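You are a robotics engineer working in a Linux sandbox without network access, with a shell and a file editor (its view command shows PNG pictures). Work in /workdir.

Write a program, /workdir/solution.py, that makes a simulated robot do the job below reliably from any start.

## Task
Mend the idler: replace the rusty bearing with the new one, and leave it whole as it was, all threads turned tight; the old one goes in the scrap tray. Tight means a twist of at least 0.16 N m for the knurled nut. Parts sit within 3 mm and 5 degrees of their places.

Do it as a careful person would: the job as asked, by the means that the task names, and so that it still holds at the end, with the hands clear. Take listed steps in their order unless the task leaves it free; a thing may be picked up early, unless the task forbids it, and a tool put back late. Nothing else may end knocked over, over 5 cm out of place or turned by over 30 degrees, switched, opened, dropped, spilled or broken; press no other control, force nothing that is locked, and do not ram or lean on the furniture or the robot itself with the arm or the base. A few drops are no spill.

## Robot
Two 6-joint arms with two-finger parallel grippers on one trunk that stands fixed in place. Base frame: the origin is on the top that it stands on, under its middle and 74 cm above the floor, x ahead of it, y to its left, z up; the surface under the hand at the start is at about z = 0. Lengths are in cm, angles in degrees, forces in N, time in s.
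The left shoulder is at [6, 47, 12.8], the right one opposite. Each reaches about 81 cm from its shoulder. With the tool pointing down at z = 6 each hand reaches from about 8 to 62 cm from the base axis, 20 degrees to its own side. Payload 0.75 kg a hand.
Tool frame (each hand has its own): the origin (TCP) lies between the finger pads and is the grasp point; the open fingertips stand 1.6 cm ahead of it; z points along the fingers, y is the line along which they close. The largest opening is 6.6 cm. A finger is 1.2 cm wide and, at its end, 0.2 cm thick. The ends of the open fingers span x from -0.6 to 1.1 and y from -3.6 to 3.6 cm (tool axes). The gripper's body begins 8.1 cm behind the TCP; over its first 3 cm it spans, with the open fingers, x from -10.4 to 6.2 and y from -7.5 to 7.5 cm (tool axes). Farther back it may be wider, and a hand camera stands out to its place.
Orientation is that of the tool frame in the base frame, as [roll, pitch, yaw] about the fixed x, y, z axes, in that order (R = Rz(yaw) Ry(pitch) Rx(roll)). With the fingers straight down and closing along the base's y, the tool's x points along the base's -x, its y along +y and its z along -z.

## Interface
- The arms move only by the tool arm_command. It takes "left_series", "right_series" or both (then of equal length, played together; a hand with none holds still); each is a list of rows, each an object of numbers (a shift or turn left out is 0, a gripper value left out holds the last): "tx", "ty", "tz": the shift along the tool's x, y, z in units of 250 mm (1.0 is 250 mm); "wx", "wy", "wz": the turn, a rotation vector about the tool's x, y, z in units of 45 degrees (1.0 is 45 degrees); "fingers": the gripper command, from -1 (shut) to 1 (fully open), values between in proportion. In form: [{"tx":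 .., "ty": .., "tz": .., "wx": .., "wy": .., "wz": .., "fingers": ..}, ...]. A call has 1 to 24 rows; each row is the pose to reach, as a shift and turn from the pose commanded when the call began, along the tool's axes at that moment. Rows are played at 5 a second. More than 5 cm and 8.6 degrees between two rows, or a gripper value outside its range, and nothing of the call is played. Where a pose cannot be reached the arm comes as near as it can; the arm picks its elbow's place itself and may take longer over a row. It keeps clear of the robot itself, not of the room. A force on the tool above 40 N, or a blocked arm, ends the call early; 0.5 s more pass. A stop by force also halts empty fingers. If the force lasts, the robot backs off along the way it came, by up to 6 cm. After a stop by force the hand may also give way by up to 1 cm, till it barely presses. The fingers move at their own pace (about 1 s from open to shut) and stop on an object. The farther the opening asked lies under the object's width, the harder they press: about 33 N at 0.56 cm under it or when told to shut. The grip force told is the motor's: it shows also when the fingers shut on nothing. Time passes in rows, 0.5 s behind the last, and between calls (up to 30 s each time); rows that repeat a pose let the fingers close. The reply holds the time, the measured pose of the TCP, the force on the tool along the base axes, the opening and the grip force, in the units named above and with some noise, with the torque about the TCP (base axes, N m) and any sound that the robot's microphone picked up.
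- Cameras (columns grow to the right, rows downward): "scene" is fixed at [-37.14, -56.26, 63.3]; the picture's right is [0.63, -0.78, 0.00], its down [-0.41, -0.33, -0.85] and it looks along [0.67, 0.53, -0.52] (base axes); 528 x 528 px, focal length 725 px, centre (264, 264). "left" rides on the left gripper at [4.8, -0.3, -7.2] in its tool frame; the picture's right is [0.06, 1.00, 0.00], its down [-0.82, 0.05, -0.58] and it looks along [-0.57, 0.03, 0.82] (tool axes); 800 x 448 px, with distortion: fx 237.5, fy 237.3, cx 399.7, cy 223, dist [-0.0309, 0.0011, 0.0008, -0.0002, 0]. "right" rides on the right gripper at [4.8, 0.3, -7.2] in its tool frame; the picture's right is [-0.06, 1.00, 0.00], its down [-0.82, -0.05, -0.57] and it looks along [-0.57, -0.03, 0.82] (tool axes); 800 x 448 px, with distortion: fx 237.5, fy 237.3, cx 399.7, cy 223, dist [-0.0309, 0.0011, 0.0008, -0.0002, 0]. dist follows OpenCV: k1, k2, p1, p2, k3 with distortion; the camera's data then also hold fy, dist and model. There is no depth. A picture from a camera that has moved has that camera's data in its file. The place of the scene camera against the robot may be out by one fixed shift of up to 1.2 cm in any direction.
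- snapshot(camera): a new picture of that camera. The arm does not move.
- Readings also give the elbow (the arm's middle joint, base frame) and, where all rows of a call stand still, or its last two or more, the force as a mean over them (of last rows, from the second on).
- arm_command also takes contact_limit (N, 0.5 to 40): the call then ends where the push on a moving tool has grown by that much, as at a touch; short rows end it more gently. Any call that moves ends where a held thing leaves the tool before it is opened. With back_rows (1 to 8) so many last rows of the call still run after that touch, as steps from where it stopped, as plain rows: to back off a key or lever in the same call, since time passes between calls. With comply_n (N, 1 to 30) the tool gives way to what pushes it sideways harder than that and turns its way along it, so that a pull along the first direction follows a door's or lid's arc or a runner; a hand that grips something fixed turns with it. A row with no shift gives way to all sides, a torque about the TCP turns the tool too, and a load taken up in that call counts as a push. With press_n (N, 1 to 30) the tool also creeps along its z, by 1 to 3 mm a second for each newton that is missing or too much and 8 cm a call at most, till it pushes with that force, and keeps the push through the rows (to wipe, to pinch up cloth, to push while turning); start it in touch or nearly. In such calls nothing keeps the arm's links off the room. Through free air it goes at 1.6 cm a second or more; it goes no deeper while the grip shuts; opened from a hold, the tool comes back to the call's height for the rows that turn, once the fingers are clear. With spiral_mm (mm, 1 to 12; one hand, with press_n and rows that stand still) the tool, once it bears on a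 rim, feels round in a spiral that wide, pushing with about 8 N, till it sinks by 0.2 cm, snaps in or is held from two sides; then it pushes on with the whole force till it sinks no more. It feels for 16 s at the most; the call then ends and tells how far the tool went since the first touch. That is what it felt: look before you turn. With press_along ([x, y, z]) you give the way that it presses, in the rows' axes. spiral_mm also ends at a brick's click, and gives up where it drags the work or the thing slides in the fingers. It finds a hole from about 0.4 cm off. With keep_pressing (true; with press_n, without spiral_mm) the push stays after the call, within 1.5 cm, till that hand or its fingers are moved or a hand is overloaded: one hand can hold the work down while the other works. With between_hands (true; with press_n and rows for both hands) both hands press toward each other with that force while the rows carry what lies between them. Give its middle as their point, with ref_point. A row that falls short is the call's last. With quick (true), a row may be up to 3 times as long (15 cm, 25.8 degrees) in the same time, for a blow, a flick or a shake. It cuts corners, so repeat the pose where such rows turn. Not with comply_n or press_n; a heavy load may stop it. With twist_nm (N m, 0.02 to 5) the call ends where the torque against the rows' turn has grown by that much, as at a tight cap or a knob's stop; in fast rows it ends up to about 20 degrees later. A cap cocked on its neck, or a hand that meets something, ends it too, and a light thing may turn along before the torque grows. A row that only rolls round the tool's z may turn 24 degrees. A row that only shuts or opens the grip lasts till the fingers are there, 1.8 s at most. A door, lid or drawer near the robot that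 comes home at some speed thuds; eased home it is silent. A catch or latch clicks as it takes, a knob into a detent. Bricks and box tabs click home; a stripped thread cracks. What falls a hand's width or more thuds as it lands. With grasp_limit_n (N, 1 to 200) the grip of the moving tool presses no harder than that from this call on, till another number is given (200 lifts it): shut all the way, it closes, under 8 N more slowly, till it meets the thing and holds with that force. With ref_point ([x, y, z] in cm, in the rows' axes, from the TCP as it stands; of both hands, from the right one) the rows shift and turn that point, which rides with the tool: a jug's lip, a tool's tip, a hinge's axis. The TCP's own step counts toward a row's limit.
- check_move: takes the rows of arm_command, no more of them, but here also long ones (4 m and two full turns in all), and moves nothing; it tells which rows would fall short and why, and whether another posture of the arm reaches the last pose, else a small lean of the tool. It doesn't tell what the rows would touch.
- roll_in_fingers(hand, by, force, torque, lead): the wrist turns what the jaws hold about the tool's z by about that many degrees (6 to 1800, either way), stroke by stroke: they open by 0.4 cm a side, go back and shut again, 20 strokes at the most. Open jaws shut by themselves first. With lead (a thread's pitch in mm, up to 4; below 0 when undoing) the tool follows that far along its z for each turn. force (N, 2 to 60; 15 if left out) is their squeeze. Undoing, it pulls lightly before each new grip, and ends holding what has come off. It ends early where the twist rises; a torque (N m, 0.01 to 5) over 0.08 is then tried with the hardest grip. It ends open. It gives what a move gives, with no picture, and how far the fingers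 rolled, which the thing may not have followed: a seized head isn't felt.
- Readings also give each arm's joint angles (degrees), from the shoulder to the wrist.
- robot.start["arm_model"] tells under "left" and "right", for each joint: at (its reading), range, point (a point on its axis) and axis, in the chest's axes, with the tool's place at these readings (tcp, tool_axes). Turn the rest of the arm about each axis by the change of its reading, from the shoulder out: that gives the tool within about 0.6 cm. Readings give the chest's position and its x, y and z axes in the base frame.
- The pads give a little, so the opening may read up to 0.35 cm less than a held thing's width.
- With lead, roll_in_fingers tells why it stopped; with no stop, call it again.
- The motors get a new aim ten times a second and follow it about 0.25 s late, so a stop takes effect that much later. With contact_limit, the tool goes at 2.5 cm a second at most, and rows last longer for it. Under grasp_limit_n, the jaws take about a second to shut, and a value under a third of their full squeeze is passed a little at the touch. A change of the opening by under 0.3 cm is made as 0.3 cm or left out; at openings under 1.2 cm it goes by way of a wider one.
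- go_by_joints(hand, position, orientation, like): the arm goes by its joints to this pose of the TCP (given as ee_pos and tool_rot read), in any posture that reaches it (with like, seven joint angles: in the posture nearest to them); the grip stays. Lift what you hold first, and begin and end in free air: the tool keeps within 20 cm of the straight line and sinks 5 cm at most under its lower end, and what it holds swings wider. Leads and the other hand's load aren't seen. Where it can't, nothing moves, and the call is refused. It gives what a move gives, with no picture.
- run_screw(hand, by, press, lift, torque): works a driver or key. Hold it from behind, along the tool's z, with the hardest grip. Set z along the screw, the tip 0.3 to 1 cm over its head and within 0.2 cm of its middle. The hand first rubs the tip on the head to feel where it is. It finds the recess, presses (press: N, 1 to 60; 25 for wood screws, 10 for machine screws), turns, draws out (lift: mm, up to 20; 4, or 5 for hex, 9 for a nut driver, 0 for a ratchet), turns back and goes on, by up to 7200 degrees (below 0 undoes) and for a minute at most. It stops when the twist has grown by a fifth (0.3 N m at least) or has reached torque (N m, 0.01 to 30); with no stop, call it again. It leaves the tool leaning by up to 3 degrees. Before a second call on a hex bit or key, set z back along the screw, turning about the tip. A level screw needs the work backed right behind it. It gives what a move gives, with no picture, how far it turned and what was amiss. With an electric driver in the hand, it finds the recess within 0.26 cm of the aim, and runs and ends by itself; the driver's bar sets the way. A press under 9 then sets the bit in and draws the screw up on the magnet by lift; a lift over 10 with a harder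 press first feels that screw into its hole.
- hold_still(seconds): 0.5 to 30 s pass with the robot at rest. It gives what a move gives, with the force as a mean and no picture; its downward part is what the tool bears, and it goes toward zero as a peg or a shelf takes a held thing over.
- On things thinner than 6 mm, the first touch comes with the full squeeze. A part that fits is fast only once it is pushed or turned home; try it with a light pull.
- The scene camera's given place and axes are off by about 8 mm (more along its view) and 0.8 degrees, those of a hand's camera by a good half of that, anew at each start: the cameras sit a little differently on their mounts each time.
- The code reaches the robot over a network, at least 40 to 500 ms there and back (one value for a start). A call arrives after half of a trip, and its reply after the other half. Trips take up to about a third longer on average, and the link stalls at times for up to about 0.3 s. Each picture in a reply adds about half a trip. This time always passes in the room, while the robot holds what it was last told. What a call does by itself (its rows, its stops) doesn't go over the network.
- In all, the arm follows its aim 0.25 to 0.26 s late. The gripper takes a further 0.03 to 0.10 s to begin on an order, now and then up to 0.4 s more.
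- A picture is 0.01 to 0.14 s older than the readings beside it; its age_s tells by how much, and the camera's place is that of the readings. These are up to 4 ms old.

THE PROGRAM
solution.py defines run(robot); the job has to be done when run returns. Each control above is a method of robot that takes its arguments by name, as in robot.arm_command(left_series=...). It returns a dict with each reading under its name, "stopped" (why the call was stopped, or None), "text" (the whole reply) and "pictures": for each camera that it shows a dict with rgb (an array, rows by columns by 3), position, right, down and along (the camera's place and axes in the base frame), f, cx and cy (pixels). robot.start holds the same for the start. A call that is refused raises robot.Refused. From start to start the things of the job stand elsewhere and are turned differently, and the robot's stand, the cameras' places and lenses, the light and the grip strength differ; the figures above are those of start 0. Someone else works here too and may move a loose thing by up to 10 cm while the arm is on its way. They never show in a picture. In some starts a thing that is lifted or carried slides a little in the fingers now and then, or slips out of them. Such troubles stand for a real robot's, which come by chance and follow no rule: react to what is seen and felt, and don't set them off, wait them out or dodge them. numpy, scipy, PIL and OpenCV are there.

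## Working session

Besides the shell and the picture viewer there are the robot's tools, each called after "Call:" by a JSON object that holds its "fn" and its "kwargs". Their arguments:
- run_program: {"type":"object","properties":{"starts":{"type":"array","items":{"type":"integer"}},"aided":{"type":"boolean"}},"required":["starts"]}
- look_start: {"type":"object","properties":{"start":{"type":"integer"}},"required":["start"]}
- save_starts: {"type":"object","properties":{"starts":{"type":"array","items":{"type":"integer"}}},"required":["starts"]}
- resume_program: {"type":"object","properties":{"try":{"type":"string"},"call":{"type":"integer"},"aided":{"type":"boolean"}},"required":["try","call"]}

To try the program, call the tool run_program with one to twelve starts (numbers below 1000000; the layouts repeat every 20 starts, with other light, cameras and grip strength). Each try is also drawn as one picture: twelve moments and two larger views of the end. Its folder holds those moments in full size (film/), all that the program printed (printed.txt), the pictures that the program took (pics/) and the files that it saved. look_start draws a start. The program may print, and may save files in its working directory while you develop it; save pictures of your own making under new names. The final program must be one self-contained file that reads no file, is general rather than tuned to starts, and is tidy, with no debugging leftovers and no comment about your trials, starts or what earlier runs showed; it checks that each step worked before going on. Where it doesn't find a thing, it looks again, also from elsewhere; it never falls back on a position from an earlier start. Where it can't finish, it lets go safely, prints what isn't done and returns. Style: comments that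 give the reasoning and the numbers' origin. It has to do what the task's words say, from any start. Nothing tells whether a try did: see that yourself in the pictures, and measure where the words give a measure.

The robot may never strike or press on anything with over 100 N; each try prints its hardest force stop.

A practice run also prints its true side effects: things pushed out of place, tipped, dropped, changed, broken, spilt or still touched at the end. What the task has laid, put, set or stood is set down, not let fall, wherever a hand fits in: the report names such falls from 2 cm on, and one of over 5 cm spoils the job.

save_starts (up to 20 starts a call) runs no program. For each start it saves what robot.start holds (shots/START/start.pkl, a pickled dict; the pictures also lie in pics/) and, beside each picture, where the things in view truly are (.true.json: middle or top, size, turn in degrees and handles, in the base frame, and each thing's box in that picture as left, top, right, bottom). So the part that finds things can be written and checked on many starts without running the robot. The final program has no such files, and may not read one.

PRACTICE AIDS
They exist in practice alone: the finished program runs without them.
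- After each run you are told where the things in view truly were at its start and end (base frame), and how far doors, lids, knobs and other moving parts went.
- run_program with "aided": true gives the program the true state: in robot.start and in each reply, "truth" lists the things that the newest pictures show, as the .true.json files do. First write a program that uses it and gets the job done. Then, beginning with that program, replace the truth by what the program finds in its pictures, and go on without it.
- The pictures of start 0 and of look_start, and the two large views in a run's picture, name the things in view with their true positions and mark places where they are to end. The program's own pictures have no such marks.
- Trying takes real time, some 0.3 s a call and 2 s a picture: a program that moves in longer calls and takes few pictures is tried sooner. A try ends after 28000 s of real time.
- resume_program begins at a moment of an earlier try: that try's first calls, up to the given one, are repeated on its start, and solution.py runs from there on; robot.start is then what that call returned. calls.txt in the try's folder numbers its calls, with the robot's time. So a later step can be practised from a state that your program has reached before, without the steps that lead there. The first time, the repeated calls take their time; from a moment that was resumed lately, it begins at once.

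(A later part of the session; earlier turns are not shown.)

```bash
cd /workdir && ls runs/026_start12/pics && wc -l src/*.py && cat src/a_geo.py src/c_arm.py
```

```text
000_left.json
000_left.png
000_right.json
000_right.png
000_scene.json
000_scene.png
004_left.json
004_left.png
009_left.json
009_left.png
015_right.json
015_right.png
020_right.json
020_right.png
  139 src/a_geo.py
  329 src/b_vis.py
  282 src/c_arm.py
  826 src/d_job.py
 1576 total
"""Mend the idler: nut off, pulley stack off, swap the bearing, stack on, nut tight.

The joints are soft and their readings are some degrees out, while the parts fit
the shaft to a fraction of a millimetre. So each arm calibrates itself on the
bracket's plate, seen by its hand camera, and measures every part it holds with
that same camera. Lengths are in cm, angles in degrees, poses are 4 x 4 matrices.
"""
from collections import namedtuple
from itertools import product

import cv2
import numpy as np
from numpy.linalg import inv, norm
from scipy.ndimage import distance_transform_edt, gaussian_filter1d
from scipy.spatial.transform import Rotation


class Trouble(Exception):
    """A step did not work."""


# ------------------------------------------------------------------ geometry

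def rx(angle):
    c, s = np.cos(np.radians(angle)), np.sin(np.radians(angle))
    return np.array([[1, 0, 0], [0, c, -s], [0, s, c]])


def ry(angle):
    c, s = np.cos(np.radians(angle)), np.sin(np.radians(angle))
    return np.array([[c, 0, s], [0, 1, 0], [-s, 0, c]])


def rz(angle):
    c, s = np.cos(np.radians(angle)), np.sin(np.radians(angle))
    return np.array([[c, -s, 0], [s, c, 0], [0, 0, 1]])


def pose(turn=None, place=(0, 0, 0)):
    M = np.eye(4)
    M[:3, 3] = place
    if turn is not None:
        M[:3, :3] = turn
    return M


def rotvec(M):
    return Rotation.from_matrix(M[:3, :3]).as_rotvec(degrees=True)


def twist(x):
    """The pose made of a shift x[:3] and a rotation vector x[3:]."""
    return pose(Rotation.from_rotvec(x[3:], degrees=True).as_matrix(), x[:3])


def gap(A, B):
    """Shift and rotation vector from A to B, in A's axes."""
    D = inv(A) @ B
    return np.r_[D[:3, 3], rotvec(D)]


def carry(M, points):
    return np.asarray(points, float) @ M[:3, :3].T + M[:3, 3]


def raised(M, dz):
    return pose(None, [0, 0, dz]) @ M


def at_height(M, z):
    return raised(M, z - M[2, 3])


def azimuth(v):
    return np.degrees(np.arctan2(v[1], v[0]))


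def wrap(angle):
    return (angle + 180) % 360 - 180


def lean(M):
    """Angle between the z axis of M and the vertical."""
    return np.degrees(np.arccos(min(1., abs(M[2, 2]))))


def pointing_down(yaw, tilt=0.):
    """Tool axes: the hand camera toward `yaw`, the fingers tilted away from it."""
    return rz(yaw) @ np.diag([1., -1, -1]) @ ry(-tilt)


# ---------------------------------------------------------------- kinematics
# Link lengths are those of robot.start["arm_model"]. The upper arm has a kink.

SHOULDER = {'left': np.array([6, 47, 12.8]), 'right': np.array([6, -47, 12.8])}
UPPER_ARM, KINK, FOREARM, HAND = 30.585, 11.227, 30.0, 19.98
ROLL_LIMIT = 166  # the wrist rolls to 170 either way


def links(side, q):
    frames = [pose(rz(q[0]), SHOULDER[side])]
    for step in (pose(ry(q[1])), pose(ry(q[2]), ry(KINK) @ [0, 0, UPPER_ARM]), pose(rz(q[3])),
                 pose(ry(q[4]), [0, 0, FOREARM]), pose(rz(q[5]), [0, 0, HAND])):
        frames.append(frames[-1] @ step)
    return frames


def forward(side, q):
    return links(side, q)[-1]


def jacobian(side, q):
    """Shift and turn of the TCP in base axes for one degree of each joint."""
    frames = links(side, q)
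    J = np.zeros((6, 6))
    for i, (F, k) in enumerate(zip(frames, (2, 1, 1, 2, 1, 2))):
        J[:, i] = np.r_[np.radians(np.cross(F[:3, k], frames[-1][:3, 3] - F[:3, 3])), F[:3, k]]
    return J


def backward(side, M):
    """Joint angles, elbow up, that put the TCP at M."""
    wrist = M[:3, 3] - HAND * M[:3, 2] - SHOULDER[side]
    d = norm(wrist)

    def corner(a, b, opposite):
        return np.degrees(np.arccos(np.clip((a * a + b * b - opposite ** 2) / (2 * a * b), -1, 1)))

    q0 = azimuth(wrist)
    q1 = azimuth([wrist[2], norm(wrist[:2])]) - corner(UPPER_ARM, d, FOREARM) - KINK
    q2 = 180 - corner(UPPER_ARM, FOREARM, d) + KINK
    W = (rz(q0) @ ry(q1 + q2)).T @ M[:3, :3]
    return np.array([q0, q1, q2, azimuth(W[:, 2]), np.degrees(np.arccos(W[2, 2])),
                     azimuth([-W[2, 0], W[2, 1]])])


def read_pose(reply, side):
    turn = Rotation.from_euler('xyz', reply[side + '_tool_rot'], degrees=True)
    return pose(turn.as_matrix(), reply[side + '_ee_pos'])


# ------------------------------------------------------------------- one arm

class Arm:
    """One arm, steered by where its fingertips truly are.

    A Kalman filter on sightings of the bracket estimates `errors`: 0-5 the joints'
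    zero offsets, 6-8 the camera's turn on its mount, 9 the hand's length, 10-15 the
    shift and turn that remain in the present posture, 16-18 the bracket's shift and
    yaw. The joints trail their commands by gravity and friction; `lag` leads them
    by as much, so it has to know the `way` that each joint last turned.
    """
    POSTURE = np.array([.1, .1, .1, .15, .15, .15])
    SPRING = np.radians([43, 265, 227, 10, 37, 10])  # N m for a degree between command and reading
    REACH = 59.3  # shoulder to wrist; the elbow is straight at 60.6

    def __init__(self, robot, side):
        self.robot, self.side = robot, side
        self.part = self.held = None  # what the jaws hold, and its pose in the hand
        self.lost = None  # a part that has slipped out and is yet to be traced
        self.anchor = self.sighted_at = None
        self.load = 0.
        self.way = np.array([0, 1, 1, 0, 0, 0.])
        self.take(robot.start)
        self.resync()
        self.mount = inv(read_pose(robot.start, side)) @ Picture(robot.start['pictures'][side]).told
        self.errors = np.zeros(19)
        self.errors[9] = .15
        self.doubt = np.diag(np.r_[1, .5, .5, 2.2, 2.2, 2.2, .35, .35, .1, .15, self.POSTURE, 0, 0, 0] ** 2)

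    # Where things are

    def tool(self, errors=None):
        e = self.errors if errors is None else errors
        M = forward(self.side, self.q + e[:6]) @ pose(None, TIP + [0, 0, e[9]])
        return pose(twist(e[10:16])[:3, :3] @ M[:3, :3], M[:3, 3] + e[10:13])

    def lens(self, errors=None):
        e = self.errors if errors is None else errors
        return twist(np.r_[0, 0, 0, e[6:9]]) @ pose(None, -TIP) @ self.mount

    def camera(self, errors=None):
        return self.tool(errors) @ self.lens(errors)

    def bracket(self, errors=None):
        e = self.errors if errors is None else errors
        return self.anchor @ pose(rz(e[18]), [e[16], e[17], 0])

    def expect_bracket(self, M):
        """Starts afresh from a rough pose of the bracket."""
        self.anchor = M
        self.errors[16:] = self.doubt[16:] = self.doubt[:, 16:] = 0
        self.doubt[16:, 16:] = np.diag([2., 2, 6]) ** 2

    def on_shaft(self, z):
        return pose(None, self.bracket()[:3, 3] + [0, 0, z])

    def joints_for(self, M):
        e = self.errors
        M = pose(twist(e[10:16])[:3, :3].T @ M[:3, :3], M[:3, 3] - e[10:13])
        return backward(self.side, M @ pose(None, -TIP - [0, 0, e[9]])) - e[:6]

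    def heading(self, place):
        """The yaw at which the wrist is in the middle of its roll."""
        return azimuth(SHOULDER[self.side][:2] - place[:2])

    def distance(self, place):
        return norm(SHOULDER[self.side][:2] - place[..., :2], axis=-1)

    def behind_post(self, place):
        """The post stands 47 cm from the shoulder: an arm stretched that far has to stay ahead of it."""
        return (self.distance(place) > 36) & (place[..., 0] < 6)

    def reaches(self, M, spare=0.):
        elbow = np.radians(self.joints_for(M)[2] - KINK)
        return elbow > 0 and (UPPER_ARM + FOREARM) * np.cos(elbow / 2) < self.REACH - spare

    def leaned_in(self, M, spare=0.):
        """M, turned about the fingertips as far as it takes to reach it."""
        axis = rz(self.heading(M[:3, 3])) @ [0, 1, 0]
        for tilt in range(0, 46):
            leaned = pose(twist(np.r_[0, 0, 0, tilt * axis])[:3, :3] @ M[:3, :3], M[:3, 3])
            if self.reaches(leaned, spare):
                return leaned
        raise Trouble(f'the {self.side} arm cannot reach {np.round(M[:3, 3])}')

    # Seeing

    def snap(self):
        picture = Picture(self.robot.snapshot(camera=self.side)['pictures'][self.side])
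        picture.blank_fingers(self.mount, self.opening)
        return picture

    def sight(self, picture, cylinders, moved=.03, start=None):
        """Updates `errors` from the bracket's plate, which may have slid by about
        `moved` since it was last seen. Tells whether the plate was found."""
        if self.sighted_at is not None:
            # What was learnt about one posture fades over some 25 cm of travel.
            keep = np.exp(-.03 - norm(gap(self.sighted_at, self.tool()) * [1, 1, 1, .2, .2, .2]) / 25)
            fade = np.r_[np.ones(10), np.full(6, keep), np.ones(3)]
            self.errors, self.doubt = self.errors * fade, self.doubt * np.outer(fade, fade)
            self.doubt[10:16, 10:16] += np.diag(self.POSTURE ** 2) * (1 - keep ** 2)
        self.sighted_at = self.tool()
        doubt = self.doubt + np.diag(np.r_[np.zeros(16), moved, moved, 8 * moved] ** 2)

        def expected(errors):
            return inv(self.camera(errors)) @ self.bracket(errors)

        guess = expected(self.errors)
        J = np.array([gap(guess, expected(self.errors + e * 1e-3)) / 1e-3 for e in np.eye(19)]).T
        S = J @ doubt @ J.T
        start, spans = (guess, (6, 3, 2)) if start is None else (start, (10, 6, 3, 2))
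        M, information, found = fit_plate(picture, start, guess, inv(S), spans, cylinders)
        if found:
            gain = doubt @ J.T @ inv(S)
            for _ in range(3):
                self.errors = self.errors + gain @ gap(expected(self.errors), M)
            self.doubt = doubt - gain @ (S - inv(inv(S) + information)) @ gain.T
        return found

    # Commands

    def take(self, reply):
        self.q = backward(self.side, read_pose(reply, self.side))
        self.opening, self.stopped = reply[self.side + '_opening'], reply.get('stopped')
        self.twist = reply[self.side + '_wrist_torque'][2]

    def check_grip(self):
        if self.part and self.opening < self.part.width - .5:
            self.lost, self.part, self.load = self.part, None, 0.
            raise Trouble(f'the {self.lost.name} slipped out of the {self.side} hand')

    def give(self, q):
        """Degrees by which the joints give way to 1 N pulling the hand down."""
        return np.degrees(jacobian(self.side, q)[2]) / 100 / self.SPRING

    def lag(self, q, way):
        """Command minus reading, measured in slow moves of each joint both ways."""
        back = np.array([-.16, -1.4 - 1.6 * np.sin(np.radians(q[1] + KINK)), -.85, -.17, -.25, -.22])
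        forth = np.array([.16, -.12, .08, .17, .25, .22])
        return (back + forth) / 2 + way * (forth - back) / 2 + self.load * self.give(q)

    def resync(self):
        self.command = self.q + self.lag(self.q, self.way)

    def call(self, rows, **options):
        self.take(self.robot.arm_command(**{self.side + '_series': rows}, **options))
        if self.stopped:
            self.resync()
        self.check_grip()

    def send(self, commands, quick=False):
        """Plays joint commands, with rows put between where a step would be refused."""
        path, last = [], self.command
        for q in commands:
            step = gap(forward(self.side, last), forward(self.side, q))
            count = int(max(norm(step[:3]) / 4.5, norm(step[3:]) / (24 if quick else 8))) + 1
            path += list(np.linspace(last, q, count + 1)[1:])
            last = q
        for first in range(0, len(path), 24):
            origin = forward(self.side, self.command)
            steps = [gap(origin, forward(self.side, q)) / [25, 25, 25, 45, 45, 45] for q in path[first:first + 24]]
            self.command = path[first:first + 24][-1]
            self.call([dict(zip(('tx', 'ty', 'tz', 'wx', 'wy', 'wz'), step.tolist())) for step in steps], quick=quick)
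            if self.stopped:
                return
        if np.abs(self.command - self.q).max() > 8:
            self.resync()

    def play(self, poses, free=True):
        """Takes the fingertips through these poses. In free air, a miss at the end
        means that the command is not where it was thought to be."""
        commands, last, command, run = [], self.q, self.command, np.zeros(6)
        for q in map(self.joints_for, poses):
            q[5] = np.clip(last[5] + wrap(q[5] - last[5]), -ROLL_LIMIT, ROLL_LIMIT)
            moves = np.abs(q - last) > .02
            way = np.where(moves, np.sign(q - last), self.way)
            run = np.where(way == self.way, run, 0) + np.abs(q - last) * moves
            self.way, last = way, np.where(moves, q, last)
            command = np.where(moves, q + self.lag(q, way), command)
            command[2] = max(command[2], KINK + 6)
            commands.append(command)
        self.send(commands + [command])
        if free and not self.stopped:
            miss = self.q + self.lag(self.q, self.way) - self.command
            self.command = np.clip(self.command + miss * (run > .3) * np.where(np.abs(miss) > .5, .8, .3),
                                   self.q + self.lag(self.q, -1) - .5, self.q + self.lag(self.q, 1) + .5)

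    def line(self, A, B, step):
        """Poses from A to B, easing in and out. The roll goes the way round that
        stays within the wrist's range."""
        rolls = [self.joints_for(M)[5] for M in (A, B)]
        A, B = A @ pose(rz(-rolls[0])), B @ pose(rz(-rolls[1]))
        d = gap(A, B)
        count = int(max(norm(d[:3]) / step, (norm(d[3:]) + abs(rolls[1] - rolls[0])) / 7)) + 1
        shares = np.arange(1, count + 1) / count
        if count > 2:
            shares = np.r_[.4 / count, shares[:-1], 1 - .45 / count, 1 - .15 / count, 1]
        return [A @ twist(d * k) @ pose(rz(rolls[0] + k * (rolls[1] - rolls[0]))) for k in shares]

    def move(self, goal, step=1., free=True):
        self.play(self.line(self.tool(), goal, step), free)

    def rise(self, dz, step=1.):
        self.move(self.leaned_in(raised(self.tool(), dz), -.4), step)

    def settle(self, goal, level=.05, upright=.12, tries=6):
        """Nudges the fingertips to within `level` sideways and `upright` in height."""
        for _ in range(tries):
            miss = gap(self.tool(), goal)
            if norm(miss[:2]) < level and abs(miss[2]) < upright and norm(miss[3:5]) < 15 * level:
                return
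            self.nudge(goal, upright)

    def nudge(self, goal, upright):
        """Each joint that is stirred adds scatter, more so if it has to turn back,
        so the set of joints with the least expected miss is chosen."""
        weight = np.array([1, 1, .06 / upright, .08, .08, .03])
        J, now = jacobian(self.side, self.q) * weight[:, None], self.tool()
        miss = np.r_[goal[:3, 3] - now[:3, 3], rotvec(goal @ inv(now))] * weight
        options = []
        for choice in range(1, 64):
            used, d = (choice >> np.arange(6) & 1) > 0, np.zeros(6)
            d[used] = np.linalg.solve(J[:, used].T @ J[:, used] + 3e-4 * np.eye(used.sum()), J[:, used].T @ miss)
            scatter = np.where(np.sign(d) == self.way, 1, 1.5) * [.06, .09, .1, .07, .12, .1] * used
            options.append((norm(J @ d - miss) ** 2 + norm(J * scatter) ** 2, choice, d))
        d = min(options)[2]
        way = np.where(d != 0, np.sign(d), self.way)
        change = .85 * d + .9 * (self.lag(self.q, way) - self.lag(self.q, self.way))
        self.way = way
        self.send([self.command + k * change for k in (.7, 1, 1)])

    def lower(self, goal, step=.15, slack=.22):
        """Goes down to the goal in steps. Tells whether something bore the hand first."""
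        z = self.tool()[2, 3]
        while z > goal[2, 3] + .01:
            z = max(z - step, goal[2, 3])
            self.play([at_height(goal, z)], free=False)
            if self.stopped or self.tool()[2, 3] > z + slack:
                return True
        return False

    def set_way(self, change):
        """Leads each joint by its friction for this change; one that hardly turns by less."""
        self.way = np.clip(3 * change / np.abs(change).max(), -1, 1)

    def press(self, newtons):
        """Bears down on what the hand holds, or below 0 pulls up, beyond the joints' friction."""
        self.set_way(self.joints_for(raised(self.tool(), -np.sign(newtons))) - self.q)
        self.send([self.q + self.lag(self.q, self.way) - newtons * self.give(self.q)] * 2)

    def roll(self, by, step=20., **options):
        """Turns the last joint alone, clockwise from above, and tells how far it went."""
        before = self.q[5]
        by = np.clip(before + by, -ROLL_LIMIT, ROLL_LIMIT) - before
        count = min(int(abs(by) / step) + 1, 23)
        self.command = self.command + [0, 0, 0, 0, 0, by]
        self.way[5] = np.sign(by)
        self.call([dict(wz=float(by * min(k / count, 1) / 45)) for k in range(1, count + 2)], **options)
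        return self.q[5] - before

    def jaws(self, width, **options):
        self.call([dict(fingers=float(np.clip(width / 3.3 - 1, -1, 1)))] * 3, **options)

    def grip(self, part, newtons):
        """Shuts on a part, and tells whether the jaws stopped at its width."""
        self.jaws(0, grasp_limit_n=newtons)
        self.part = part if abs(self.opening - part.width) < .3 else None
        return self.part is not None

    def release(self, width):
        self.part = None
        self.jaws(width)
        self.load = 0.

    def let_go(self, width):
        """Takes the push off the hand first, so that it doesn't jump as the jaws open."""
        self.load = 0.
        self.way[1:3] = 0
        self.send([self.q + self.lag(self.q, self.way)] * 2)
        self.release(width)
```

```bash
cd /workdir && sed -n 1,480p src/d_job.py
```

```text
# ----------------------------------------------------------------- the bench

class Bench:
    """What lies where on the table, and how the hands look at it and move over it."""
    CELL, EXTENT = .5, 70  # the map of the table, centred on the robot

    def __init__(self, robot):
        self.arms = [Arm(robot, side) for side in SHOULDER]
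        self.mounted = {part: part.seat for part in (OLD, STACK, NUT)}  # on the shaft, with their heights
        self.lying = {}  # loose parts, with their last known poses
        cells = int(2 * self.EXTENT / self.CELL) + 1
        self.wood, self.paper = np.zeros((2, cells, cells), bool)
        self.leaflet = np.full((cells, cells), 99.)  # distance from the leaflet, below 0 behind it
        # The scene camera is a few cm out, which is enough to tell the hands where to look.
        scene = Picture(robot.start['pictures']['scene'])
        idler, self.tray, self.board = (self.spot_slab(scene, scene.told, (25, 0), *slab, 50)[0]
                                        for slab in ((PLATE, 'green'), (TRAY, 'red'), (BOARD, 'brown')))
        self.main, self.helper = self.by_distance(idler)
        self.main.expect_bracket(idler)

    def by_distance(self, M):
        return sorted(self.arms, key=lambda arm: arm.distance(M[:3, 3]))

    def in_reach(self, arm, M):
        """Within 61 cm of its shoulder a hand gets to the table leaning by 11 degrees at most."""
        return arm.distance(M[:3, 3]) < 61 or arm is self.by_distance(M)[0]

    # Keeping clear

    def cell(self, P):
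        index = np.round((np.asarray(P)[..., :2] + self.EXTENT) / self.CELL).astype(int).clip(0, len(self.wood) - 1)
        return index[..., 1], index[..., 0]

    def chart(self, picture, camera):
        """Adds a picture to the map. The leaflet is a large pale patch where no view shows wood."""
        tones, seen, _ = picture.plan(inv(camera), 0, self.EXTENT, self.CELL)
        self.wood |= seen & painted(tones, 'wood')
        self.paper |= seen & painted(tones, 'grey') & (tones[0] > -.3)
        card = cv2.morphologyEx(np.uint8(self.paper & ~self.wood), cv2.MORPH_CLOSE, np.ones((9, 9)))
        card = cv2.morphologyEx(card, cv2.MORPH_OPEN, np.ones((21, 21))) > 0
        if card.any():
            self.leaflet = (distance_transform_edt(~card) - distance_transform_edt(card)) * self.CELL

    def cylinders(self):
        """What stands on the plate, as (radius, from, to)."""
        return SHAFT + [(r, z + a, z + b) for part, z in self.mounted.items() for r, a, b in part.solid]

    def obstacles(self, but=None):
        """Rounded boxes as (frame, half length, half width, corner radius, top)."""
        bracket = self.main.bracket()
        boxes = [(np.eye(4), 0, 0, 6, 13)]  # the foot of the robot's post, and those of the arms
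        boxes += [(pose(None, at * [1, 1, 0]), 0, 0, 11, 14) for at in SHOULDER.values()]
        boxes += [(bracket, *PLATE[:2], 0, PLATE[2])] + [(bracket, 0, 0, r, top) for r, _, top in self.cylinders()]
        boxes += [(self.tray, *TRAY[:2], 0, TRAY[2]), (self.board, *BOARD[:2], 0, BOARD[2]), (self.board, 0, 0, *PEG)]
        for part, M in self.lying.items():
            if part is not but:
                boxes += [(pose(None, [*M[:2, 3], 0]), 0, 0, r, M[2, 3] + top) for r, _, top in part.solid]
        return boxes

    def clearance(self, P, boxes):
        """Distance from each point to the nearest obstacle."""
        # The leaflet, 27 cm high, leans back by half its height; a third is counted on.
        least = np.where(P[:, 2] < 29, self.leaflet[self.cell(P)] + P[:, 2] / 3, 99)
        least = np.minimum(least, np.hypot(P[:, 0] + .27 * (P[:, 2] - 6), P[:, 1]) - 3.5)  # the post leans back too
        for frame, length, width, radius, top in boxes:
            beside = norm(np.maximum(np.abs(carry(inv(frame), P)[:, :2]) - [length, width], 0), axis=1) - radius
            least = np.minimum(least, np.maximum(beside, P[:, 2] - top))
        return least

    @staticmethod
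    def hand(opening):
        """Points on the hand, from the fingertips: fingers, rail, the housings at both sides, and wrist."""
        half = [(x, opening / 2 + out, z) for z, out, wide in ((0, .2, .5), (-1.5, 1, .9), (-3, 1.7, 1.4), (-6, 3.4, 2.2))
                for x in (-wide, wide)]
        half += [(x, y, -9.6) for x in (-3, 0, 3) for y in (2.5, 5, 7.5)]
        half += [(x, y, z) for x, z in ((-10.8, -9.6), (-8.5, -9.6), (-6, -9.6), (4, -7.5), (6, -7.5)) for y in (.8, 2.4)]
        half += [(x, y, z) for x, y in ((-5, 0), (-3.5, 3.5), (0, 5), (3.5, 3.5), (5, 0)) for z in (-15, -22)]
        return np.vstack([half, np.multiply(half, [1, -1, 1])])

    def room(self, arm, poses):
        """The least clearance of the hand and what it holds over these poses."""
        P = self.hand(arm.opening)
        if arm.part:
            P = np.vstack([P] + [carry(arm.held, circle(k * arm.part.solid[0][0], 0, 10)[0]) for k in (.3, 1)])
        return self.clearance(np.vstack([carry(M, P) for M in poses]), self.obstacles()).min()

    def go(self, arm, goal):
        """Up, across and down, no higher than it takes to clear everything."""
        start, step = arm.tool(), 1.5 if arm.part else 3
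        for z in np.arange(max(start[2, 3], goal[2, 3]), 60, 1.):
            ends = [arm.leaned_in(at_height(M, z), -.4) for M in (start, goal)]
            if self.room(arm, arm.line(*ends, 1.5)) > 1 or z > 26:
                break
        stops = [start] + [M for M, end in zip(ends, (start, goal)) if z - end[2, 3] > .5] + [goal]
        arm.play([M for A, B in zip(stops, stops[1:]) for M in arm.line(A, B, step)])
        if norm(gap(arm.tool(), goal)[:3]) > .8 and not arm.stopped:
            arm.move(goal)
        if norm(gap(arm.tool(), goal)[:3]) > 2:
            raise Trouble(f'the {arm.side} arm did not get to {np.round(goal[:3, 3])}')

    def rest(self, arm):
        goal = pose(pointing_down(180), [30, SHOULDER[arm.side][1], 24])
        if norm(gap(arm.tool(), goal)[:3]) > 2:
            self.go(arm, goal)

    def free_place(self, radius, arms, spared=None):
        """A patch of bare wood of this radius, near the idler, that these arms reach upright."""
        bare = cv2.morphologyEx(np.uint8(self.wood), cv2.MORPH_CLOSE, np.ones((7, 7)))  # knots are wood too
        P = np.array([[x, y, 0.] for x in range(50) for y in range(-45, 45)])
        boxes = [(*box[:4], 99) for box in self.obstacles()] + ([] if spared is None else [(spared, 0, 0, 4, 99)])
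        room = np.minimum(distance_transform_edt(bare)[self.cell(P)] * self.CELL, self.clearance(P, boxes))
        from_shaft = norm(P - self.main.bracket()[:3, 3], axis=1)
        cost = 10 * np.maximum(radius - room, 0) + np.maximum(radius + 3 - room, 0) + np.abs(from_shaft - 17) / 4
        for arm in arms:
            reach, limit = arm.distance(P), 54 if arm is self.main else 59
            cost += 5 * np.maximum(reach - limit, 0) + np.maximum(reach - 46, 0) / 3 + np.maximum(28 - reach, 0)
            cost += 50 * arm.behind_post(P)
        return pose(None, P[cost.argmin()])

    # Looking

    def view(self, arm, place, back, height, swing=0):
        """Takes a picture from `back` beside a place and `height` above the table,
        or from as near to that as the arm reaches and the hand has room."""
        for rise, turn in product(range(0, 30, 3), (0, 30, -30, 60, -60)):
            yaw = arm.heading(place) + swing + turn
            for out in range(back, back + 40):
                # The fingers leave the picture free up to 25 degrees ahead of the tool's axis.
                axes = pointing_down(yaw, max(0, azimuth([height + rise, out]) - 18))
                goal = pose(axes, [*place[:2], height + rise] + rz(yaw) @ [out, 0, 0] - axes @ arm.lens()[:3, 3])
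                if arm.reaches(goal, 2.5):
                    break
            if arm.reaches(goal, 2.5) and self.room(arm, [goal]) > 1.5 and not arm.behind_post(goal[:3, 3]):
                self.go(arm, goal)
                return arm.snap()
        raise Trouble(f'the {arm.side} hand has no view of {np.round(place)}')

    def sight(self, arm, moved=.03, picture=None):
        """Corrects the arm's pose against the bracket, and tells whether that was seen."""
        cylinders = self.cylinders()
        if arm.part is STACK:
            z = (arm.tool() @ arm.held)[2, 3]
            cylinders += [(r, z + a, z + b) for r, a, b in STACK.solid]
        return arm.sight(picture or arm.snap(), cylinders, moved)

    def sight_widely(self, arm, picture, moved=0.):
        """The same, where the bracket may be some cm from where it is expected."""
        M = inv(arm.camera()) @ arm.bracket()
        slab, _ = find_slab(picture, M, PLATE, 'green', 14, range(-16, 17, 2))
        return arm.sight(picture, self.cylinders(), moved, M @ slab)

    @staticmethod
    def spot_slab(picture, camera, near, size, colour, half):
        """Pose and score of the plate, the board or the tray within `half` of a place."""
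        around, cell = pose(None, [*near[:2], 0]), .5 if half > 30 else .3
        M, _ = find_slab(picture, inv(camera) @ around, size, colour, half, range(0, 180, 12), cell)
        fine, score = find_slab(picture, inv(camera) @ around @ M, size, colour, 13, range(-8, 9, 2))
        return around @ M @ fine, score

    def seek_slab(self, arm, first, size, colour, name):
        """Looks for a slab at `first`, then all over this arm's side of the table.
        One that is seen in full scores over 0.5, other things under 0.3."""
        side = np.sign(SHOULDER[arm.side][1])
        for place in [first[:2, 3]] + [np.array([x, side * y]) for y in (30, 10) for x in (28, 12, 40)]:
            for _ in range(2):
                if arm.distance(place) > (85 if size is PLATE else 66):
                    break
                picture = self.view(arm, place, 9, 32)
                M, score = self.spot_slab(picture, arm.camera(), place, size, colour, 30)
                if score > .35 and norm(M[:2, 3] - place) < 7:
                    return picture, M
                if score < .2:
                    break
                place = M[:2, 3]
        raise Trouble(f'the {name} was not found')

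    def find_bracket(self, arm):
        picture, M = self.seek_slab(arm, self.main.bracket(), PLATE, 'green', 'idler')
        arm.expect_bracket(M)
        return picture

    def locate_camera(self, arm):
        """Finds the camera's place on the gripper from the fingers, seen against bare wood."""
        for x, share in (20, .5), (14, .4), (28, .6), (24, .3):
            picture = self.view(arm, np.array([x, share * SHOULDER[arm.side][1]]), 6, 30)
            mount = fit_fingers(picture, arm.mount, arm.opening)
            if mount is not None:
                arm.mount = mount
                return
        raise Trouble(f'the {arm.side} camera does not show the fingers')

    def calibrate(self, arm):
        """Three views of the bracket from different sides fix the arm's errors."""
        arm.release(6.6)
        self.locate_camera(arm)
        good = self.sight_widely(arm, self.find_bracket(arm))
        for swing in 40, -40, 0, 20, -20:
            picture = self.view(arm, arm.bracket()[:3, 3], 9, 26, swing)
            if self.sight_widely(arm, picture):
                self.chart(picture, arm.camera())
                good += 1
                if good == 3:
                    return
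        raise Trouble(f'the {arm.side} hand could not be calibrated')

    def survey(self):
        """Calibrates both arms, finds the tray and the spare, and maps the table."""
        at_tray, at_board = self.by_distance(self.tray)
        self.rest(self.main)
        for arm in self.helper, self.main:
            self.calibrate(arm)
            if arm is self.helper:
                self.main.expect_bracket(arm.bracket())
            if arm is at_tray:
                picture, self.tray = self.seek_slab(arm, self.tray, TRAY, 'red', 'scrap tray')
            else:
                picture, self.board = self.seek_slab(arm, self.board, BOARD, 'brown', 'spares board')
            self.chart(picture, arm.camera())
            self.chart(self.view(arm, np.array([16, SHOULDER[arm.side][1] / 3]), 6, 34), arm.camera())
            if arm is at_board:
                self.search(arm, NEW, self.board[:3, 3])
            self.rest(arm)
        self.main, self.helper = sorted(self.arms, key=lambda arm: arm.distance(arm.bracket()[:3, 3]))

    def spot(self, picture, camera, part, near, half):
        """The pose of a part that lies within `half` of a place, or None."""
        around, top, fits = pose(None, [*near[:2], .4]), part.solid[-1][2], []
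        slant = 1 if part is STACK else 15
        others = [M[:3, 3] for other, M in self.lying.items() if part not in (other, STACK)]
        for blob in find_blobs(picture, inv(camera) @ around, part, half):
            place = carry(around, blob)
            if self.leaflet[self.cell(place)] < -2 or any(norm(place - other) < 2 for other in others):
                continue
            for guess in postures(part, place + [0, 0, top]):
                M, share = fit_part(picture, part, inv(camera) @ guess, (1, 1, .5, slant, slant, .01), .6)
                if -1.4 < upper_face(part, camera @ M)[2] - top < 2.2 and lean(camera @ M) < 50:
                    fits.append((share - lean(camera @ M) / 500, camera @ M))
        share, M = max(fits, key=lambda fit: fit[0], default=(0, None))
        # The pulley's steps are all one grey, so fewer of its edges show.
        return M if share > (.4 if part is STACK else .65) else None

    def search(self, arm, part, near):
        """Looks for a part at a place from three sides, then in two rings around that."""
        looks = [(near, 24, 0), (near, 20, 50), (near, 20, -50)]
        looks += [(near + rz(yaw) @ [reach, 0, 0], 24, 0) for reach in (12, 24) for yaw in range(0, 360, 60)]
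        for place, height, swing in looks:
            if 18 < arm.distance(place) < 72 and norm(place[:2]) > 6 and self.leaflet[self.cell(place)] > -3:
                M = self.spot(self.view(arm, place, 6, height, swing), arm.camera(), part, place, 16)
                if M is not None:
                    self.lying[part] = M
                    return M
        raise Trouble(f'the {part.name} was not found')

    @staticmethod
    def refit(picture, camera, part, M, search):
        """Fits a part whose axis is known. Gives its pose and the share of its edges found."""
        M, share = fit_part(picture, part, inv(camera) @ M, (1, 1, .4, .3, .3, .01), search)
        return camera @ M, share

    def examine(self, arm, part, M):
        """A ring seen face-on doesn't show its slant, so it is viewed from two sides,
        and the axis that suits both pictures is taken. Gives None if it has gone."""
        face = upper_face(part, M)
        views = [(self.view(arm, face, 7, 13, swing), arm.camera()) for swing in (-45, 45)]
        flat = [guess for guess in postures(part, face) if lean(guess) < 1]  # preferred when in doubt
        fitted = [camera @ fit_part(picture, part, inv(camera) @ guess, (1, 1, .5, 15, 15, .01), .8)[0]
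                  for picture, camera in views for guess in postures(part, face)]
        scores = []
        for k, option in enumerate(flat + fitted):
            fits = [self.refit(*view, part, option, .8) for view in views]
            scores.append((np.mean([share for _, share in fits]) + .06 * (k < len(flat)), k, fits[-1][0]))
        share, _, M = max(scores)
        return M if share > .55 else None

    def washer_offset(self, picture, camera, M):
        """How far the washer is from its place on the pulley at M. None if the brass bush shows instead."""
        M = raised(self.refit(picture, camera, BARE_PULLEY, M, .5)[0], WASHER.seat - STACK.seat)
        washer, _ = self.refit(picture, camera, WASHER, M, 1.5)
        pixels = picture.project(carry(inv(camera) @ washer, circle(1.2, .4, 20)[0]))
        _, _, yellow = picture.tones(picture.sample(pixels[None]))
        return (washer - M)[:3, 3] if np.median(yellow) < -.15 else None

    @staticmethod
    def measure_held(arm, picture=None):
        """Where the part sits in the hand. The jaws centre it and square it along
        their y; it can slide along x and z and swing about y."""
        picture = picture or arm.snap()
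        picture.blind[:] = 0  # its top is in front of the fingers
        part = BARE_PULLEY if arm.part is STACK else arm.part  # the washer has play between the jaws
        M, share = fit_part(picture, part, inv(arm.lens()) @ arm.held, (.5, .05, .4, .7, 6, .01), .5)
        if share > .35:
            arm.held = arm.lens() @ M
        return share > .35

    def height_on_shaft(self, part, guesses, moved):
        """The height of a part's underside on the shaft, or None if it isn't seen there."""
        arm, picture = self.main, self.main.snap()
        self.sight(arm, moved, picture)
        picture.blind[:] = 0
        fits = [fit_part(picture, part, inv(arm.camera()) @ arm.on_shaft(z), (.04, .04, .3, .5, .5, .01)) for z in guesses]
        M, share = max(fits, key=lambda fit: fit[1])
        return (arm.camera() @ M)[2, 3] if share > .4 else None


# ------------------------------------------------------------------- the job

class Job(Bench):
    """Each step works from whatever state it finds, so after a mishap it is simply run again."""
    FULL_GRIP = 200  # lifts the limit on the grip, which leaves about 33 N
    STACK_WEIGHT = 3.6  # N
    OVER_NUT = 13  # fingertips at this height pass over the whole idler
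    ANY_YAW, SIDEWAYS = np.arange(-150, 151, 15), np.r_[-120:-59:15, 60:121:15]  # from the arm's heading
    STROKE, PITCH = 2 * ROLL_LIMIT, .125  # of the wrist, and of the stud's M8 thread
    TIGHT, WRIST_FRICTION = .16, .04  # N m

    # Picking up and setting down

    @staticmethod
    def grip_pose(part, M, yaw, tilt, aside):
        """The tool's pose to grip a part at M, its axis `aside` from the fingertips' middle.
        One that isn't upright is taken by the middle of its rim."""
        axes, (_, low, high) = pointing_down(yaw, tilt), part.solid[0]
        if M[2, 2] > .99:
            return pose(axes, carry(M, [0, 0, part.grip]) + rz(yaw) @ [aside, 0, 0])
        middle = carry(M, [0, 0, (low + high) / 2])
        return pose(axes, middle + axes[:, 2] * (.5 if lean(M) > 60 else .1))

    @staticmethod
    def in_jaws(arm, M):
        """The pose in the hand of a part that was at M when the jaws shut on it."""
        D = inv(arm.tool()) @ M
        return pose(np.diag([1., -1, -1]) @ ry(azimuth([-D[2, 2], D[0, 2]])), D[:3, 3] * [1, 0, 1])

    @staticmethod
    def holding_at(arm, place, yaw):
        """The tool's pose that holds the part upright with its underside at `place`."""
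        return pose(rz(yaw), place) @ inv(arm.held)

    def best_yaw(self, arm, part, yaws, tool_at, opening):
        """The yaw at which tool_at(yaw) has most room, and then the least roll. Where the
        hand has to lean to reach, the line that the jaws close along should stay level."""
        boxes, P = self.obstacles(part), self.hand(opening)

        def worth(yaw):
            M = arm.leaned_in(tool_at(yaw), 1.5)
            room, (bend, roll) = self.clearance(carry(M, P), boxes), np.abs(arm.joints_for(M)[4:])
            return (np.minimum(room, 2.5).mean() * 8 + min(room.min(), 1.5) - roll / 150 - 9 * (roll > 150 or bend < 15)
                    - norm(gap(M, tool_at(yaw))[3:]) / 5 - 20 * abs(M[2, 1]))

        return max(yaws, key=worth)

    def grasp(self, arm, part, yaws, tilt=0., aside=0., play=1.6):
        """Grips a loose part at the best of these yaws, lifts it, and tells whether that worked.
        It may get moved, so it is looked at again at each stage of the way down."""
        M, opening = self.lying[part], part.width + play
        yaw = self.best_yaw(arm, part, yaws, lambda yaw: self.grip_pose(part, M, yaw, tilt, aside), opening)
        goal = arm.leaned_in(self.grip_pose(part, M, yaw, tilt, aside), 1.5)
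        offset = goal[:3, 3] - M[:3, 3]
        arm.release(opening)
        self.go(arm, arm.leaned_in(raised(goal, 5)))
        for height in (5, 2.4, 0, 0):
            if height < 5:
                stage = arm.leaned_in(raised(goal, height))
                arm.move(stage, .6)
                arm.settle(stage, *((.15, .3) if height else (.07, .12)))
            M, share = self.refit(arm.snap(), arm.camera(), part, M, .8 if height else .3)
            goal = pose(goal[:3, :3], M[:3, 3] + offset)
            if share < .35 or (height == 0 and norm(gap(arm.tool(), goal)[:3]) < .17):
                break
        if share >= .35 and arm.grip(part, self.FULL_GRIP):
            arm.held, arm.load = self.in_jaws(arm, M), self.STACK_WEIGHT * (part is STACK)
            del self.lying[part]
            arm.rise(2, .5)
            self.measure_held(arm)
            return True
        arm.release(opening)
        arm.rise(4)
        return False

    def pick(self, arm, part, aside=0., tilt=0.):
        """One attempt to pick up a loose part, or to put right what a fall has done to it."""
        arm.release(5)
        M, play = self.search(arm, part, self.lying[part][:3, 3]), 1.6
        if not self.in_reach(arm, M):
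            return
        yaws = arm.heading(M[:3, 3]) + (np.zeros(1) if tilt else self.ANY_YAW)
        if part is STACK:
            offset = self.washer_offset(self.view(arm, M[:3, 3], 4, 20), arm.camera(), M)
            if offset is None:
                return self.restack(arm, M)
            if norm(offset[:2]) > .2:  # jaws closing this way bring it near enough for the stud to centre it
                yaws, play = azimuth(offset) + np.array([-90, 90]), play + 2 * norm(offset[:2])
        else:
            M = self.examine(arm, part, M)
            if M is None:
                return
            self.lying[part] = M
            if M[2, 2] < 0:
                return self.turn_nut_over(arm)
            if lean(M) > 8:  # it leans on something: close along the line it rocks on
                yaws = azimuth(M[:2, 2]) + np.array([0, 180])
        self.grasp(arm, part, yaws, tilt, aside, play)

    def restack(self, arm, pulley):
        """Lays a washer that has jumped off back on the pulley."""
        self.search(arm, WASHER, pulley[:3, 3])
        self.take(arm, WASHER)
        self.lay(arm, raised(pulley, WASHER.seat - STACK.seat))
        del self.lying[WASHER]

    def turn_nut_over(self, arm):
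        """Rights a nut that lies on its head, by way of its edge. For each quarter turn it is
        gripped with the hand leaning one way and set down with it leaning the other, as far
        as the table lets it."""
        if self.grasp(arm, NUT, arm.heading(self.lying[NUT][:3, 3]) + self.ANY_YAW, -35):
            self.lay(arm, self.free_place(12, [arm]), 47)
            if self.grasp(arm, NUT, [azimuth(self.lying[NUT][:2, 2])], 35):
                self.lay(arm, self.free_place(12, [arm]), -35)

    def take(self, arm, part, aside=0., tilt=0.):
        """Gets a loose part into this hand, by way of the other if it lies out of reach."""
        other, = set(self.arms) - {arm}
        for _ in range(8):
            if arm.part is part:
                return
            if arm.part or other.part:
                self.lay(arm if arm.part else other, self.free_place(5, self.arms))
            elif self.in_reach(arm, self.lying[part]):
                self.rest(other)
                self.pick(arm, part, aside, tilt)
            else:
                self.rest(arm)
                self.pick(other, part)
        raise Trouble(f'the {part.name} could not be picked up')

    def take_upright(self, part, aside, tilt=0.):
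        """A part that sits askew in the jaws is laid flat and taken again."""
        for _ in range(4):
            self.take(self.main, part, aside, tilt)
            if self.measure_held(self.main) and abs(lean(self.main.held) - tilt) < 4:
                return
            self.set_aside(part)
        raise Trouble(f'the {part.name} does not sit straight in the jaws')

    def lay(self, arm, M, tilt=0.):
        """Sets the held part down at M, lowering it until something bears it, and sees that it stays.
        One that is askew in the jaws is left to tip, from a hand that leans by `tilt`."""
        part, place = arm.part, M[:3, 3]
        rims = np.vstack([circle(radius, z, 12)[0] for radius, *ends in part.solid for z in ends])

        def attitude(yaw):
            if lean(arm.held) > 8 and part is not STACK:
                return pose(pointing_down(yaw, tilt), place)
            return self.holding_at(arm, place, yaw)

        def touching():
            goal = arm.leaned_in(attitude(yaw), 1.5)
            return raised(goal, place[2] - min(goal[2, 3], carry(goal @ arm.held, rims)[:, 2].min()))

        yaws = arm.heading(place) + (self.SIDEWAYS if tilt else self.ANY_YAW)
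        yaw = self.best_yaw(arm, part, yaws, attitude, part.width + 1)
        self.go(arm, arm.leaned_in(raised(touching(), 2.5)))
        self.measure_held(arm)
        arm.move(raised(touching(), .8), .5)
        if not arm.lower(raised(touching(), -1.5)):
            raise Trouble(f'nothing bears the {part.name}')
        M = arm.tool() @ arm.held
        self.lying[part] = pose(rz(azimuth(M[:2, 2])) @ ry(90 * (lean(M) > 60)), M[:3, 3])
        arm.let_go(part.width + 1)
        arm.rise(3.5, .7)
        M, share = self.refit(arm.snap(), arm.camera(), part, self.lying[part], .8)
        self.lying[part] = M if share > .35 else self.search(arm, part, place)

    def set_aside(self, part):
        """Lays a part down near the idler, sparing the place where the hands pass things over."""
        self.take(self.main, part)
        self.lay(self.main, self.free_place(part.solid[0][0] + 3, [self.main], self.free_place(5, self.arms)))
```

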